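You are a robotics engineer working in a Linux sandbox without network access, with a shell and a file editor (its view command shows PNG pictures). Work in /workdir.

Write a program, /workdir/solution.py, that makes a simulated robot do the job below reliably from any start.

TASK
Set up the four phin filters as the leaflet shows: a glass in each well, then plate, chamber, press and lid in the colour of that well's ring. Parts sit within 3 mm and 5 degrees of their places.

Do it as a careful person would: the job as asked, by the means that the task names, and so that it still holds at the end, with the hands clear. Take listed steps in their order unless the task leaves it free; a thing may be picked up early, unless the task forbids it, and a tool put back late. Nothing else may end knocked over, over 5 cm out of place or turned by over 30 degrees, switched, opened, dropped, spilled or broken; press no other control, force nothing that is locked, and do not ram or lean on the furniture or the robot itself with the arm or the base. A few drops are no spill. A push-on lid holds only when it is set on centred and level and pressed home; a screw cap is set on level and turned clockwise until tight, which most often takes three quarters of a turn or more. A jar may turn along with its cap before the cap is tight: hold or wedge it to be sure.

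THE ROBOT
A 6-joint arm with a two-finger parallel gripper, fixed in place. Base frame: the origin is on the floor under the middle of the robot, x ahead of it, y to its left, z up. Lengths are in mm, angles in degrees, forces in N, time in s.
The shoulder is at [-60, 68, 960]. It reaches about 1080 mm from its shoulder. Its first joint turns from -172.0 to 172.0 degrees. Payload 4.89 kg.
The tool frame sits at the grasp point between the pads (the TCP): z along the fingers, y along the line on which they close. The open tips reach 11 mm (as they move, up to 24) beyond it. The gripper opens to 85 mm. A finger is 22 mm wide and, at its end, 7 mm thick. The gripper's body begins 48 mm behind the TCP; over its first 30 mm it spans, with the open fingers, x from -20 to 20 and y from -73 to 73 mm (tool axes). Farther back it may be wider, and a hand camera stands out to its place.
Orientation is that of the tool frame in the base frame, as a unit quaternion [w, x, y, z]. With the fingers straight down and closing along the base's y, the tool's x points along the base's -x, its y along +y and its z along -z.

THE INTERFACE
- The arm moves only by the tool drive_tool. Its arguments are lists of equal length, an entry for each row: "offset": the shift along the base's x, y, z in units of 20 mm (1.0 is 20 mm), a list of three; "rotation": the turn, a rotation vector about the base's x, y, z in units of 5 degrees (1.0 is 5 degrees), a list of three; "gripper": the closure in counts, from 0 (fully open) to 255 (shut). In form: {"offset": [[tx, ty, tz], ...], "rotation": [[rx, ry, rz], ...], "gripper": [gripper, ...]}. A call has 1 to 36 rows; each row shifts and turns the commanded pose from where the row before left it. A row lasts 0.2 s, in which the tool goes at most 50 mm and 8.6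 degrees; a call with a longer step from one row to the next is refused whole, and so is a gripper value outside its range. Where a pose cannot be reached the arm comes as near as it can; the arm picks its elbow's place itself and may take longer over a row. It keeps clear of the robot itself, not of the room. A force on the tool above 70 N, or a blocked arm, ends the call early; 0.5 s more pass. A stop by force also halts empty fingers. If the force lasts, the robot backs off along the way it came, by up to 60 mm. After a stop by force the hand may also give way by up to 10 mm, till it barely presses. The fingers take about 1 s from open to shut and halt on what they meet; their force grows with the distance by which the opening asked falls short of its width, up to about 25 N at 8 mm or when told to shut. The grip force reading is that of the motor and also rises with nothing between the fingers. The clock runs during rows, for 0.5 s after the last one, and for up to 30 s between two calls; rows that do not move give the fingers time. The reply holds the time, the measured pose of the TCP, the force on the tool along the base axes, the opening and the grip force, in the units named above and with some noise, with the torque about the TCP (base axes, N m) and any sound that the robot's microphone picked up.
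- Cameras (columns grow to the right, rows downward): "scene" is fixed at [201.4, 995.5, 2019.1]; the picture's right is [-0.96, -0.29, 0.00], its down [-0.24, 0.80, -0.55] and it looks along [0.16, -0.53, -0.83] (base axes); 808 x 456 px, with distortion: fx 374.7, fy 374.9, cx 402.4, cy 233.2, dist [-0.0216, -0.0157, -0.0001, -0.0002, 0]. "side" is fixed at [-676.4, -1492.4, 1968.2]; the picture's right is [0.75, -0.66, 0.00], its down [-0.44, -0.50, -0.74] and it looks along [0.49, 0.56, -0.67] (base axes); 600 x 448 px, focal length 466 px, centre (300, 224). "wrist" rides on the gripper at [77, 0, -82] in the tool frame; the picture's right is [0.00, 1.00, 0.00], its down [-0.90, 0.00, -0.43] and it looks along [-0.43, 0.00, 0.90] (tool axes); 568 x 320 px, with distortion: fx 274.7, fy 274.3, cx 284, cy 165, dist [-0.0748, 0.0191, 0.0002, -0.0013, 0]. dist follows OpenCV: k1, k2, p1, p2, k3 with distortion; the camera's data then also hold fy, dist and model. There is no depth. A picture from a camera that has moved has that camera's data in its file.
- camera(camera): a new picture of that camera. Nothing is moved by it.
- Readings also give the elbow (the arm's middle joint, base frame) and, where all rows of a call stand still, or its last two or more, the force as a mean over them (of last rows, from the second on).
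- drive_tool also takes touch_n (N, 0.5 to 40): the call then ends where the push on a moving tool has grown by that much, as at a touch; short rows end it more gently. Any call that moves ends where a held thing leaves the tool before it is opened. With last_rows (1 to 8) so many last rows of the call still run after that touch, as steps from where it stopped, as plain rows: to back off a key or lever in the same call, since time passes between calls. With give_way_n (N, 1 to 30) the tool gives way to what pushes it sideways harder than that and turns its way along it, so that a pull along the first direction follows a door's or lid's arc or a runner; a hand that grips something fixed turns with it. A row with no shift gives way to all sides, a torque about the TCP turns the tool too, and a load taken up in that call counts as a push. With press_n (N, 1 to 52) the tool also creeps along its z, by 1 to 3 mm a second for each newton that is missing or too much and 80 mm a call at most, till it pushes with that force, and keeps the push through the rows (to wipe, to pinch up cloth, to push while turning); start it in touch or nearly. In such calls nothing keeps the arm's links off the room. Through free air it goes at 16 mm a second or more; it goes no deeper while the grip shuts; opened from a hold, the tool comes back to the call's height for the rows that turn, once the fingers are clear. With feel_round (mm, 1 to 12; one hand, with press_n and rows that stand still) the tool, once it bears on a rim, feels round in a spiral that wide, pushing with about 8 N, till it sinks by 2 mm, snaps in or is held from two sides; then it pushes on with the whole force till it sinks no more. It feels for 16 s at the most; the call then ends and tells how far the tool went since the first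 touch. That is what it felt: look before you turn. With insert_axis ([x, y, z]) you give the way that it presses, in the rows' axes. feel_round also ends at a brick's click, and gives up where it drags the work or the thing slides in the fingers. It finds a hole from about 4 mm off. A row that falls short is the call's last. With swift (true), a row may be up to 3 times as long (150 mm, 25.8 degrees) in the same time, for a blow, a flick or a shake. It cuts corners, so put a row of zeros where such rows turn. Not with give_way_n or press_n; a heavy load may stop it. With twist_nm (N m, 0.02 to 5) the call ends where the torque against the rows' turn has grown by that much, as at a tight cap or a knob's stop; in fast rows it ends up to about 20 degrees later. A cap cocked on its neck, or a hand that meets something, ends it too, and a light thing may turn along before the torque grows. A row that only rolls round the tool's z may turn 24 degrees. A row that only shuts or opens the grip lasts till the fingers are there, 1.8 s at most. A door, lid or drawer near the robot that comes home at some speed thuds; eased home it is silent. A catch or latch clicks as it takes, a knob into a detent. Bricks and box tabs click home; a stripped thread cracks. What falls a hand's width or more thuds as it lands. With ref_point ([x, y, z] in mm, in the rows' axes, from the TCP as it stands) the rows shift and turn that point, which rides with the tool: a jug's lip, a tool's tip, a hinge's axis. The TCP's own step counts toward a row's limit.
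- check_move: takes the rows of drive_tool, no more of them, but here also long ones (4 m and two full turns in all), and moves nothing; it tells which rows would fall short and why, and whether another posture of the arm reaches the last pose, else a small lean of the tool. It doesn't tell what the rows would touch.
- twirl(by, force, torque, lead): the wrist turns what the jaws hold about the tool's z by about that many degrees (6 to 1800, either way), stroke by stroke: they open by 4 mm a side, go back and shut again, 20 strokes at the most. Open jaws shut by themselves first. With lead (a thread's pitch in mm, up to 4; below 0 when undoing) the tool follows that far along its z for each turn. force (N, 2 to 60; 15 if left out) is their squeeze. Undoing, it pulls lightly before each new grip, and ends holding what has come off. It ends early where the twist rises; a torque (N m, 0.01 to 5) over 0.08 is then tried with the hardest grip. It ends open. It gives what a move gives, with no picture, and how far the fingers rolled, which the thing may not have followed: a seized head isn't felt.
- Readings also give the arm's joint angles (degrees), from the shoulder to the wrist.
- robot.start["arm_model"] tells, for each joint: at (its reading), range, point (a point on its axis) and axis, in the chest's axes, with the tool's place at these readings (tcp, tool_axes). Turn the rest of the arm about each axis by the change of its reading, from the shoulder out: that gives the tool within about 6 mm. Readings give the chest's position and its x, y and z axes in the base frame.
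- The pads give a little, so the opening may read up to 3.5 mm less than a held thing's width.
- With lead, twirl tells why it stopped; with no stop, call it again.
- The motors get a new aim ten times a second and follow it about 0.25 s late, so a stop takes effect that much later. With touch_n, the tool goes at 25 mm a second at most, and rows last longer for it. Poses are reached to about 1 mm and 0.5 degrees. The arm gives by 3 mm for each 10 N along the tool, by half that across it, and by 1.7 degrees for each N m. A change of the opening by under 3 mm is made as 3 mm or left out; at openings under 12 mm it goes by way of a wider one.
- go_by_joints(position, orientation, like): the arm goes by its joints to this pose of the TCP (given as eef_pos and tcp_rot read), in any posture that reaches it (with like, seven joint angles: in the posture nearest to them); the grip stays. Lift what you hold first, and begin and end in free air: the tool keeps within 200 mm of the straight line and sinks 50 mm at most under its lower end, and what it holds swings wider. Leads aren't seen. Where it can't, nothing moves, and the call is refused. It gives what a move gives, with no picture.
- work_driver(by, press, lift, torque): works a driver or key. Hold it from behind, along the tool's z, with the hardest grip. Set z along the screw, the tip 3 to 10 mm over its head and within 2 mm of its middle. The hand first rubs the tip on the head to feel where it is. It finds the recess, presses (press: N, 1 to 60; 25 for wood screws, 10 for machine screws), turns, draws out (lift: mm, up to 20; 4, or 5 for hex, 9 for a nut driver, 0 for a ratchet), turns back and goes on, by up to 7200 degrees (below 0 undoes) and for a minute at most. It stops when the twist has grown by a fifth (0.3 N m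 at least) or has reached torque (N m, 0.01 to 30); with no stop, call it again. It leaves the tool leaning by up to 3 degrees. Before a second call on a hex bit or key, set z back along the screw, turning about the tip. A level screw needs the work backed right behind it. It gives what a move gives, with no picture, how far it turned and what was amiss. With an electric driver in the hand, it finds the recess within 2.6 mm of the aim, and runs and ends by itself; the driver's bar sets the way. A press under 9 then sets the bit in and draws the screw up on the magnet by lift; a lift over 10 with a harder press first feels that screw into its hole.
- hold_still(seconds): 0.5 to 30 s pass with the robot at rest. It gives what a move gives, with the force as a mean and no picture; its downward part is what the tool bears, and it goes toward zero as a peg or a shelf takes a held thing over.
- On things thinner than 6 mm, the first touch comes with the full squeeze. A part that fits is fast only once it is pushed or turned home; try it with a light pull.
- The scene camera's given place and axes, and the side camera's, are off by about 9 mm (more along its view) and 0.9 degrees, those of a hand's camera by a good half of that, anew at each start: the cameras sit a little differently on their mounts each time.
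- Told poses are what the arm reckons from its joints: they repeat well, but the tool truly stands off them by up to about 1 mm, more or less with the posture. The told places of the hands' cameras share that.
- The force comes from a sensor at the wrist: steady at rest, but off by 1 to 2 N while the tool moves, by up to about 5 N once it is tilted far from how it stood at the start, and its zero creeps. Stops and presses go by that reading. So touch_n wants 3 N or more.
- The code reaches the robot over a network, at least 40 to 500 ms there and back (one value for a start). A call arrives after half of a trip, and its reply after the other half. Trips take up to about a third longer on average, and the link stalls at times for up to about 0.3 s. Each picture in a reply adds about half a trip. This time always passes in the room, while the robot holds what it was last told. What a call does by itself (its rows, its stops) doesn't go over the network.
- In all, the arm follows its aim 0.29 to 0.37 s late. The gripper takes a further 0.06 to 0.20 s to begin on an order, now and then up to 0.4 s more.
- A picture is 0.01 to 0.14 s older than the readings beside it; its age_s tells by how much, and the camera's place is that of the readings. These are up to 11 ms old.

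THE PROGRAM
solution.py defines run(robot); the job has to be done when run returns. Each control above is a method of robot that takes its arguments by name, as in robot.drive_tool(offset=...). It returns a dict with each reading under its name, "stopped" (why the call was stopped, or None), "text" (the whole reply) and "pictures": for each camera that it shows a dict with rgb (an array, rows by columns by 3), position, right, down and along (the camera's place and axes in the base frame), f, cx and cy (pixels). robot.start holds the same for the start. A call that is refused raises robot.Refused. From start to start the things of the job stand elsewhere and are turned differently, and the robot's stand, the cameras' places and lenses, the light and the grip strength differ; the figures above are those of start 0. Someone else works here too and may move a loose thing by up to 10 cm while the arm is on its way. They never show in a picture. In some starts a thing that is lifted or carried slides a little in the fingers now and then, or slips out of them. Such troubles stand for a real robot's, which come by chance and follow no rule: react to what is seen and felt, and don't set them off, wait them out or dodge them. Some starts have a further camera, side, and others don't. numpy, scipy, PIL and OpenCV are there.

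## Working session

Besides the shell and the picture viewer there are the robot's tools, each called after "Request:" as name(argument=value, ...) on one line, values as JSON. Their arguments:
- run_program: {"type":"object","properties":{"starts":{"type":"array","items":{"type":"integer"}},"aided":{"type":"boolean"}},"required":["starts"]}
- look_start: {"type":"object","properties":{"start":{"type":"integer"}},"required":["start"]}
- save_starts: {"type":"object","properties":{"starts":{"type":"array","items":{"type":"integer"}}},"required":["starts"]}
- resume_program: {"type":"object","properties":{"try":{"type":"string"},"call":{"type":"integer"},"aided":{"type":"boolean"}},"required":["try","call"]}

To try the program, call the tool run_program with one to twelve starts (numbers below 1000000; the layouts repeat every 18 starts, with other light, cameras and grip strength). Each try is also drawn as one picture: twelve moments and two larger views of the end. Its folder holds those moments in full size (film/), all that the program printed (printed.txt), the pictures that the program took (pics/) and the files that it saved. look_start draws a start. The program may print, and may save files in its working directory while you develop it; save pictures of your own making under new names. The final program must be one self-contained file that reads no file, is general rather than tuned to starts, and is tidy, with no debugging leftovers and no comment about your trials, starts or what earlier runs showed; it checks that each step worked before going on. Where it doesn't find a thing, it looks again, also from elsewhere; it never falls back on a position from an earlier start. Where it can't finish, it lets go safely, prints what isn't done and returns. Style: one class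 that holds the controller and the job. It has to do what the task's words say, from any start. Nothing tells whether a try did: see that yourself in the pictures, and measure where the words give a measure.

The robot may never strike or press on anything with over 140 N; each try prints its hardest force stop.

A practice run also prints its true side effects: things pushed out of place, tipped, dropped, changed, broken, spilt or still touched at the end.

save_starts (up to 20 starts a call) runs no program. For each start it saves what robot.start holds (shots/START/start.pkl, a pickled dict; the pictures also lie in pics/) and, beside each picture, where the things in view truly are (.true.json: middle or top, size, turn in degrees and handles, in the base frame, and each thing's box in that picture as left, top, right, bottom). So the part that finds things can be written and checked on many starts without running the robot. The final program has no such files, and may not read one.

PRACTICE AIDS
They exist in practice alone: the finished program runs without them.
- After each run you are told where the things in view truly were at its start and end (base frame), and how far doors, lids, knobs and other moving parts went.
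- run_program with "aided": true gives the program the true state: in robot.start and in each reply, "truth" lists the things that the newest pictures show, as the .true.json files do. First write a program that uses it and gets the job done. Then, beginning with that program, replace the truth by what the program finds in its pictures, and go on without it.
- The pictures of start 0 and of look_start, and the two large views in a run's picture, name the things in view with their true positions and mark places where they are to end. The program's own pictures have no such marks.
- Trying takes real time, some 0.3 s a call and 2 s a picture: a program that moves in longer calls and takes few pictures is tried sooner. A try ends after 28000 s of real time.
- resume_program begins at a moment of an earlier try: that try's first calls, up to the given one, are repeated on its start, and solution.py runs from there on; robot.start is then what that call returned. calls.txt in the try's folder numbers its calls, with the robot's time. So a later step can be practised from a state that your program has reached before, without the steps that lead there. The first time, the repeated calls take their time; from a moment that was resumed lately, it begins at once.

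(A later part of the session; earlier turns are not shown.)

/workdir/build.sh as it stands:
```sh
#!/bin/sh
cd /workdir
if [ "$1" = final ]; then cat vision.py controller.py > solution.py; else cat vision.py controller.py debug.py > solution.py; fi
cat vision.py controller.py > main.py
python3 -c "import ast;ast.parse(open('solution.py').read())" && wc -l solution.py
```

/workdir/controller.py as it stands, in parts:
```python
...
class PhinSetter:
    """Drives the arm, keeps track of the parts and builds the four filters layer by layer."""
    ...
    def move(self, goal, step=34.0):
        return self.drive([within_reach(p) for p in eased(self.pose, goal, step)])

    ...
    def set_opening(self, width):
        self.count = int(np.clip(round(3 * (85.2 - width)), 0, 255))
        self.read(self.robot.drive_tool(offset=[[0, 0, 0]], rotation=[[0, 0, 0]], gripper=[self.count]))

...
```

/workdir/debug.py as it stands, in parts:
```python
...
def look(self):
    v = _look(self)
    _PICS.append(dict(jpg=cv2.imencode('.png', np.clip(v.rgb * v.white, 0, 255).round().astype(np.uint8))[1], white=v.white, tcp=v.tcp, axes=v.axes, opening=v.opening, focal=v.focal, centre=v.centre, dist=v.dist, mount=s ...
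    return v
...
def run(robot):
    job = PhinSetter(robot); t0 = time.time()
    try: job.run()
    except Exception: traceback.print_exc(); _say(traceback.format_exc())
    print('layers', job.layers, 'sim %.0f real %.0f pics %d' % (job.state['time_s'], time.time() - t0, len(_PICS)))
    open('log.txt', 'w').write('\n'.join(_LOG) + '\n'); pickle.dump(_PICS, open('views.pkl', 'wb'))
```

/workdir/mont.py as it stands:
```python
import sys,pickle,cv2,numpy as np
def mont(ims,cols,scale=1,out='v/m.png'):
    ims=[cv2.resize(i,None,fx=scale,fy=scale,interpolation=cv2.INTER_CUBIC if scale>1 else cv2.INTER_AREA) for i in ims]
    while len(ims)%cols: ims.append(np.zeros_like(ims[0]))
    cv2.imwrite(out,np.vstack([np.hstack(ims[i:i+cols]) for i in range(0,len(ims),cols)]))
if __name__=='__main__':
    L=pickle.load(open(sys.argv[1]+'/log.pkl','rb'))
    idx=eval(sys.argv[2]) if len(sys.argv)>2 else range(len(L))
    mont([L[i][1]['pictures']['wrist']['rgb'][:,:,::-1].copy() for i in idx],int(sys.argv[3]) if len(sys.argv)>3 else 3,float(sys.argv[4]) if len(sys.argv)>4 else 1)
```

```bash
cd /workdir; head -c 9000 runs/009_start6/log.txt | cut -c1-200; for s in 1 2 3 4 5; do echo == $s; grep -E "moved" runs/009_start$s/log.txt | awk '{for(i=1;i<=NF;i++) if($i=="moved" && ($(i+1)>1.3 || $(i+2)>1.5)) print}'; grep -E "seat" runs/009_start$s/log.txt | awk '{printf "%s ", $6}'; echo; done
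```

```text
cal True [ 74.6   1.8 -79.4] {'red': array([578.1, 353.3, 756. ]), 'gold': array([565.2, 456.4, 756. ]), 'green': array([668.4, 469.3, 756. ]), 'blue': array([681.2, 366.2, 756. ])}
  62.0 p8 scan 1.8s 6 gr-ch(510,223)0.97 bl-li(436,173)0.93 go-li(437,75)0.92 bl-ch(512,26)0.91 re-ch(511,125)0.84 go-ch(584,175)0.79
  68.1 p9 scan 1.9s 8 bl-ch(511,27)0.97 go-li(436,75)0.94 bl-li(435,173)0.90 re-ch(510,125)0.88 gr-ch(509,223)0.87 go-ch(583,174)0.78 -gl(584,76)0.74 -gl(659,28)0.63
  76.7 p10 scan 2.0s 17 gr-li(441,603)0.94 re-li(440,800)0.91 re-pr(589,602)0.77 gr-pr(588,801)0.75 gr-pl(516,752)0.74 bl-pl(516,652)0.74 bl-pr(441,701)0.72 go-pl(662,653)0.66 go-pr(588,731)0.63
  82.9 p11 scan 2.1s 18 re-li(441,800)0.90 gr-li(442,603)0.87 go-pr(588,730)0.81 bl-pr(441,702)0.80 go-pl(662,653)0.75 bl-pl(517,652)0.73 gr-pr(589,803)0.70 gr-pl(517,753)0.67 re-pl(662,753)0.67
  94.0 p12 scan 1.9s 19 re-ch(510,125)0.87 go-ch(584,174)0.85 -gl(585,76)0.79 gr-ch(509,223)0.77 -gl(658,126)0.76
 103.8 p13 at None glass d [-0.1 -0.1  0.5] lean 0.0 sc 0.73 sh 0.97 0
 115.7 p14 layer red ring d [-0.1 -0.2 -0.9] lean 0.4 sc 0.97 sh 1.00 1.0
 115.7 p14 held None glass [ 0.1  0.3 69.8] tilt [ 0.3 -0.1] sc 0.73 w 56.0 moved 0.4 0.4 
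 121.3 p15 held None glass [ 0.1  0.3 69.7] tilt [ 0.4 -0.2] sc 0.78 w 56.0 moved 0.2 0.1 
 127.1 p15 seat red miss -0.6 F [-0.4, 0.3, 1.1] w 56.0
 136.8 p16 layer red glass d [-0.6 -0.8 -0.6] lean 0.7 sc 0.91 sh 1.00 0.19
 136.8 p16 == install red 0 True
 142.9 p17 scan 1.8s 19 go-ch(584,174)0.94 -gl(658,125)0.73 -gl(657,223)0.72 -gl(659,27)0.68
 152.5 p18 at None glass d [0.  0.3 0.1] lean 0.0 sc 0.74 sh 0.96 0
 162.4 STOP stopped in row 13: the held thing left the tool; the commanded pose is now the measured one [633.5 299.9 912.4  26.3  -0.2  -0.1] w 0.0 F [-0.3, 0.3, 0.1]
 162.4 p18 == install gold 0 False
 167.9 p19 scan 2.1s 18 
 175.9 p20 scan 1.8s 18 -gl(659,27)0.71
 185.4 p21 at None glass d [0.2 0.3 0.4] lean 0.0 sc 0.74 sh 0.99 0
 198.0 p22 layer green ring d [ 0.6 -0.5 -0.4] lean 0.7 sc 0.99 sh 1.00 1.0
 198.0 p22 held None glass [ 0.4  0.2 70.3] tilt [ 0.2 -0.1] sc 0.67 w 56.0 moved 0.5 0.6 true [-0.3 -1.5  0.1]
 203.6 p23 held None glass [ 0.5  0.1 70.3] tilt [ 0.1 -0. ] sc 0.75 w 56.0 moved 0.1 0.1 true [-0.4 -2.1  0.5]
 209.1 p23 seat green miss -0.4 F [0.0, 0.2, 0.5] w 56.0
 218.0 p24 layer green glass d [-1.1 -0.3 -0.8] lean 0.9 sc 0.89 sh 1.00 0.9
 218.0 p24 == install green 0 True
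 224.6 p25 scan 1.9s 17 
 230.4 p26 scan 2.0s 16 
 238.0 p27 scan 2.1s 16 gr-ch(510,223)0.97 bl-li(436,173)0.93 go-li(437,75)0.93 bl-ch(512,26)0.89 re-ch(511,125)0.85 go-ch(584,174)0.78
 244.2 p28 scan 2.0s 16 bl-ch(511,27)0.96 go-li(436,75)0.95 bl-li(435,173)0.90 re-ch(510,125)0.89 gr-ch(509,223)0.85 go-ch(583,174)0.77
 252.8 p29 scan 2.0s 16 gr-li(442,604)0.93 re-li(440,801)0.92 re-pr(589,602)0.79 gr-pr(588,802)0.75 bl-pl(516,652)0.74 gr-pl(516,753)0.73 bl-pr(441,702)0.71 go-pl(662,653)0.65 go-pr(589,732)0.63
 259.1 p30 scan 2.1s 16 re-li(441,800)0.89 gr-li(442,603)0.85 go-pr(588,730)0.81 bl-pr(441,702)0.77 go-pl(662,653)0.74 bl-pl(517,652)0.73 gr-pr(588,802)0.69 re-pl(662,753)0.68 gr-pl(517,753)0.68
 265.6 p31 scan 2.1s 16 re-li(441,800)0.88 go-pr(589,730)0.81 re-pr(591,602)0.80 gr-pr(588,802)0.76 bl-pr(441,702)0.75 bl-pl(517,652)0.70 re-pl(662,753)0.69 gr-pl(517,753)0.68
 271.5 p32 scan 2.0s 16 re-li(440,800)0.90 re-pr(590,602)0.83 gr-pl(516,752)0.80 gr-pr(589,802)0.74 go-pr(589,730)0.73 go-pl(663,652)0.71 bl-pr(441,701)0.69 bl-pl(517,652)0.69 re-pl(662,753)0.68
 277.6 p33 scan 1.8s 16 re-li(440,800)0.90 gr-li(441,603)0.79 bl-pr(441,700)0.78 bl-pl(516,652)0.77 go-pl(662,653)0.73 re-pr(589,602)0.71 gr-pl(515,751)0.71
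 283.6 p34 scan 1.8s 16 gr-li(440,604)0.91
 289.6 p35 scan 1.6s 16 gr-ch(510,222)0.97 go-ch(584,174)0.87
 295.6 p36 scan 2.2s 16 bl-li(435,173)0.91 go-ch(583,173)0.90 re-ch(510,124)0.89 gr-ch(509,222)0.87
 301.9 p37 scan 1.7s 16 go-li(435,75)0.90 bl-ch(510,26)0.82
 312.7 p38 scan 1.7s 16 re-li(442,800)0.91 bl-pr(442,703)0.86 gr-pl(516,753)0.64
 318.2 p39 scan 2.1s 16 re-li(441,800)0.92 bl-pr(442,703)0.84 go-pr(588,731)0.84 gr-pl(517,753)0.73 bl-pl(517,653)0.67
 324.5 p40 scan 1.6s 16 gr-li(442,604)0.94 re-li(440,801)0.93 re-pr(588,603)0.80 bl-pr(441,702)0.75 gr-pl(516,753)0.72
 330.3 p41 scan 2.1s 16 gr-li(441,605)0.91 bl-pr(440,703)0.78 bl-pl(516,653)0.72
 336.6 p42 scan 1.7s 16 bl-li(436,174)0.92 re-ch(511,126)0.88 gr-ch(510,224)0.77
 342.5 p43 scan 1.9s 16 go-li(437,75)0.95 bl-li(436,173)0.92 gr-ch(509,223)0.82 bl-ch(511,27)0.80 re-ch(510,125)0.74
 348.6 p44 scan 1.8s 16 go-li(436,75)0.90 re-ch(509,125)0.85
 348.6 p44 == install blue 0 False
 363.3 p45 scan 1.3s 16 go-pr(588,729)0.74 re-pl(662,752)0.72
 372.4 p46 at red plate d [-0.1 -0.5  1.2] lean 0.0 sc 0.66 sh 0.96 0
 384.1 p47 layer red glass d [ 0.2  0.4 -0.1] lean 0.4 sc 0.92 sh 1.00 0.43
 384.1 p47 held red plate [-7.2  0.1 31.8] tilt [14.4  0.1] sc 0.58 w 55.2 moved 0.6 0.3 true [ 0.6 -1.   0.7]
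 388.7 p48 held red plate [-7.2  0.1 31.7] tilt [14.1  0.2] sc 0.62 w 55.2 moved 0.1 0.3 true [ 0.3 -0.8  1. ]
 393.9 p48 seat red miss -0.6 F [0.2, 1.7, 0.7] w 55.2
 402.5 p49 layer red plate d [0.1 0.8 0.6] lean 1.2 sc 0.79 sh 1.00 1.0
 402.5 p49 == install red 1 True
 411.4 p50 scan 1.8s 15 re-li(441,800)0.93 gr-pr(591,803)0.80 gr-pl(517,752)0.78 go-pl(662,653)0.67
 420.9 p51 at green plate d [-0.5 -0.7  1.9] lean 0.0 sc 0.69 sh 0.94 0
 431.5 p52 layer green glass d [-0.8 -0.2 -0.6] lean 0.9 sc 0.89 sh 1.00 0.9
 431.5 p52 held green plate [ 1.3 -0.  29.8] tilt [-0.1  0.1] sc 0.61 w 54.9 moved 0.2 0.0 
 436.1 p53 held green plate [ 1.3  0.  29.7] tilt [-0.1  0.3] sc 0.57 w 54.9 moved 0.1 0.2 
 441.2 p53 seat green miss 0.2 F [0.2, 0.7, 0.4] w 54.9
 450.0 p54 layer green plate d [ 0.6 -0.2 -0.3] lean 1.3 sc 0.73 sh 1.00 1.0
 450.0 p54 == install green 1 True
 457.2 p55 scan 1.8s 14 bl-li(436,173)0.93 bl-ch(511,27)0.88 re-ch(510,125)0.83 go-ch(584,174)0.82
 466.9 p56 at red chamber d [0.1 0.1 0.2] lean 0.0 sc 0.82 sh 1.00 0
 477.8 p57 layer red plate d [ 0.5  0.1 -0.8] lean 0.6 sc 0.65 sh 1.00 1.0
 477.8 p57 held red chamber [-0.  -0.1 52.1] tilt [0.1 0.2] sc 0.71 w 50.4 moved 0.1 0.1 true [-0.5 -1.8  0.7]
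 482.3 p58 held red chamber [ 0.2  0.1 51.9] tilt [-0.   0.1] sc 0.75 w 50.4 moved 0.3 0.2 true [-0.5 -1.3 -0.2]
 487.6 p58 seat red miss -0.6 F [0.1, 0.6, 1.1] w 50.4
 496.8 p59 layer red chamber d [ 0.3 -0.9 -0.3] lean 0.6 sc 0.80 sh 1.00 0.99
 496.8 p59 == install red 2 True
 503.9 p60 scan 1.5s 13 gr-ch(510,223)0.85
 513.3 p61 at green chamber d [-0.4 -0.1  0. ] lean 0.0 sc 0.76 sh 1.00 0
 525.0 p62 layer green plate d [ 0.5 -0.  -0.7] lean 1.5 sc 0.75 sh 1.00 1.0
 525.0 p62 held green chamber [ 0.1 -0.2 52.6] tilt [0.3 0.3] sc 0.86 w 51.2 moved 0.7 0.1 
 529.8 p63 held green chamber [ 0.3 -0.2 52.4] tilt [0.1 0.4] sc 0.82 w 51.2 moved 0.3 0.1 
 535.2 p63 seat green miss -0.3 F [0.4, 1.3, 1.0] w 51.2
 544.3 p64 layer green chamber d [ 0.2 -0.3 -0.3] lean 0.8 sc 0.84 sh 1.00 0.98
 544.3 p64 == install green 2 True
 551.0 p65 scan 2.0s 12 bl-pl(516,652)0.85 bl-pr(440,702)0.77 re-pr(590,602)0.70 go-pl(662,652)0.70
 561.2 p66 at red press d [-0.2 -0.5  0.2] lean 0.0 sc 0.75 sh 0.96 0
 571.6 p67 layer red chamber d [ 0.2 -0.8  0.3] lean 0.6 sc 0.84 sh 1.00 1.0
 571.6 p67 held red press [ 0.5 -0.1 58.8] tilt [-0.3  0.2] sc 0.75 w 12.9 moved 0.2 0.1 true [ 0.9 -0.9 -0.8]
 575.9 p68 held red press [ 0.8 -0.2 58.7] tilt [-0.4  0.4] sc 0.63 w 12.9 moved 0.3 0.2 true [ 0.4 -0.7 -1. ]
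 583.8 p68 seat red miss 0.2 F [0.0, 1.1, 0.8] w 12.9
 593.3 p69 layer red press d [ 2.2  1.6 -0.1] lean 2.0 sc 0.60 sh 1.00 0.88
 593.3 p69 == install red 3 True
 601.4 p70 scan 1.6s 11 re-li(440,799)0.90 gr-pr(589,802)0.81 go-pr(589,730)0.78
 611.4 p71 at green press d [-0.2 -0.4  0.2] lean 0.0 sc 0.70 sh 0.85 0
 622.9 p72 held green press [-12.2   0.4  55.9] tilt [14.4 -0.2] sc 0.53 w 12.9 moved 0.5 0.5 
 622.9 p72 scan 1.8s 10 gr-li(440,603)0.95 bl-pl(516,652)0.80
 651.0 p73 scan 2.2s 11 bl-pl(516,651)0.84 bl-pr(441,701)0.78 gr-pr(590,603)0.73 go-pl(662,652)0.70
 661.6 p74 at green press d [-0.1  0.3 -0.5] lean 0.0 sc 0.74 sh 0.97 0
 671.6 p75 layer green chamber d [ 0.6 -0.7 -0.3] lean 0.7 sc 0.85 sh 1.00 0.99
 671.6 p75 held green press [ 0.9  0.5 59.3] tilt [-0.8 -0.5] sc 0.74 w 12.9 moved 0.7 0.5 
 675.9 p76 held green press [ 0.8  0.5 59.1] tilt [-0.9 -0.5] sc 0.70 w 12.9 moved 0.2 0.0 
 684.0 p76 seat green miss -0.2 F [-0.1, 0.4, 0.2] w 12.9
 692.8 p77 layer green press d [ 2.3  1.2 -0.6] lean 1.8 sc 0.64 sh 1.00 0.95
 692.8 p77 == install green 3 True
 700.6 p78 scan 1.3s 10 re-li(442,800)0.91 go-pr(589,731)0.83
 710.3 p79 at red lid d [-0.2 -0.4  0.9] lean 0.0 sc 0.83 sh 0.75 0
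 721.6 p80 layer red chamber d [ 0.2 -1.3  0. ] lean 1.2 sc 0.85 sh 1.00 1.0
 721.6 p80 held red lid [ 0.2  0.1 37.4] tilt [ 0.1 -0.3] sc 0.81 w 14.0 moved 0.2 0.2 true [-0.7 -1.8 -0.5]
 725.8 p81 held red lid [ 0.1  0.  37.3] tilt [ 0.3 -0.2] sc 0.76 w 14.0 moved 0.1 0.2 true [-0.3 -1.2  0.3]
 731.1 p81
== 1
-0.1 -0.1 0.0 -0.2 0.3 0.8 0.5 0.7 -0.3 -0.1 0.0 -0.1 0.8 0.8 1.2 1.2 -0.0 0.3 0.1 0.3 
== 2
-0.0 -0.2 0.2 -0.0 0.6 1.0 0.8 0.8 -0.0 0.2 0.2 0.2 0.7 -0.2 1.8 1.7 0.1 0.3 0.4 0.6 
== 3
 114.4 p14 held None glass [-0.7  1.2 64.5] tilt [ 0.5 -0.8] sc 0.73 w 54.7 moved 4.0 1.2 
-0.5 -0.6 -0.5 -0.4 0.3 0.6 0.3 0.5 -0.5 -0.5 -0.4 -0.5 0.2 0.8 0.8 0.9 0.2 -0.1 -0.2 -0.1 
== 4
0.1 0.3 0.0 0.2 0.5 1.1 0.5 0.6 -0.1 0.0 0.1 0.1 0.6 0.6 1.0 0.9 -0.0 0.1 0.3 0.2 
== 5
-0.1 -0.4 -0.1 -0.2 0.5 0.6 0.6 0.6 0.0 0.1 0.2 0.1 1.7 1.2 1.8 1.9 0.5 0.6 0.1 0.0 
```

```bash
cd /workdir && python3 dv.py 009_start6 "[16,17,18,19,20,21,22,23,24]" 3
```

```text
(no output)
```

View /workdir/v/m.png

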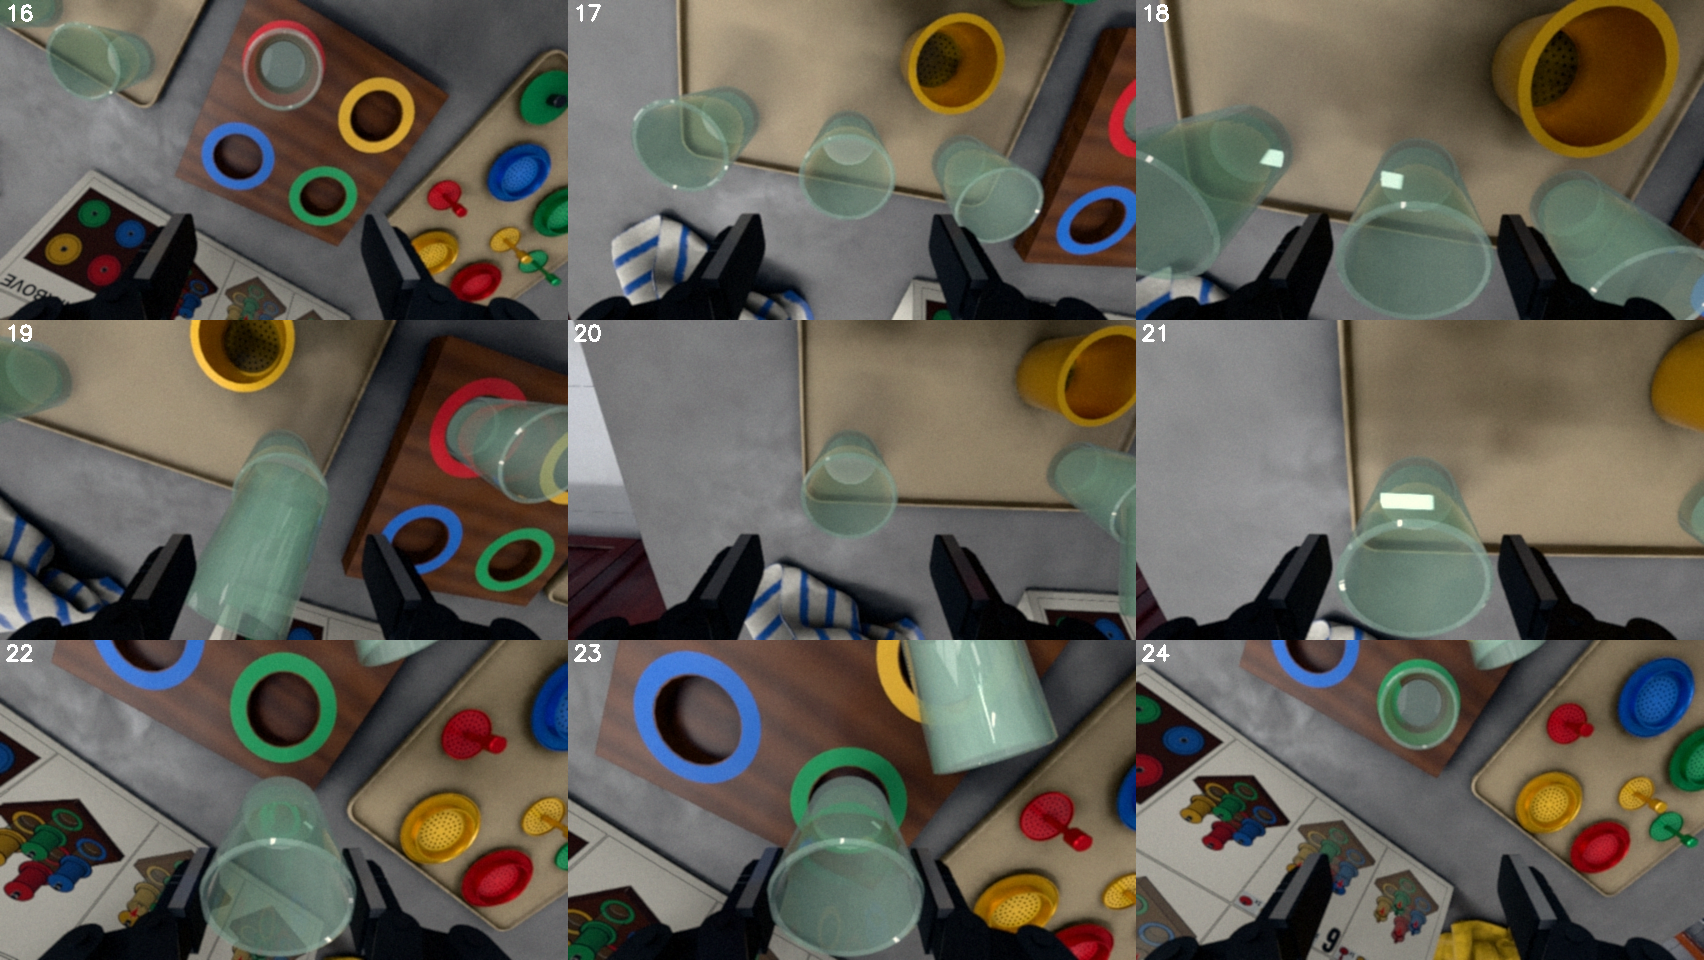

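```bash
cd /workdir && cat >> debug.py <<'E'
_install = PhinSetter.install
def install(self, colour):
    ok = _install(self, colour)
    if not ok and self.opening < 5:
        p = self.pose.copy(); self.move(np.r_[p[:2], 990, p[3:]]); self.set_opening(85)
        c = np.r_[p[:2], 750]
        for d in ((0, 0), (-40, 90), (-130, 0), (-40, -90)):
            self.move(np.r_[c[:2] + d, 960, 0, 10, 0]); self.look()
        raise RuntimeError('dropped')
    return ok
PhinSetter.install = install
E
sed -i 's/except Exception: traceback.print_exc(); _say/except Exception as e: print(traceback.format_exc()[-20 if "dropped" in str(e) else -700:]); _say/' debug.py; ./build.sh
```

```text
949 solution.py
```

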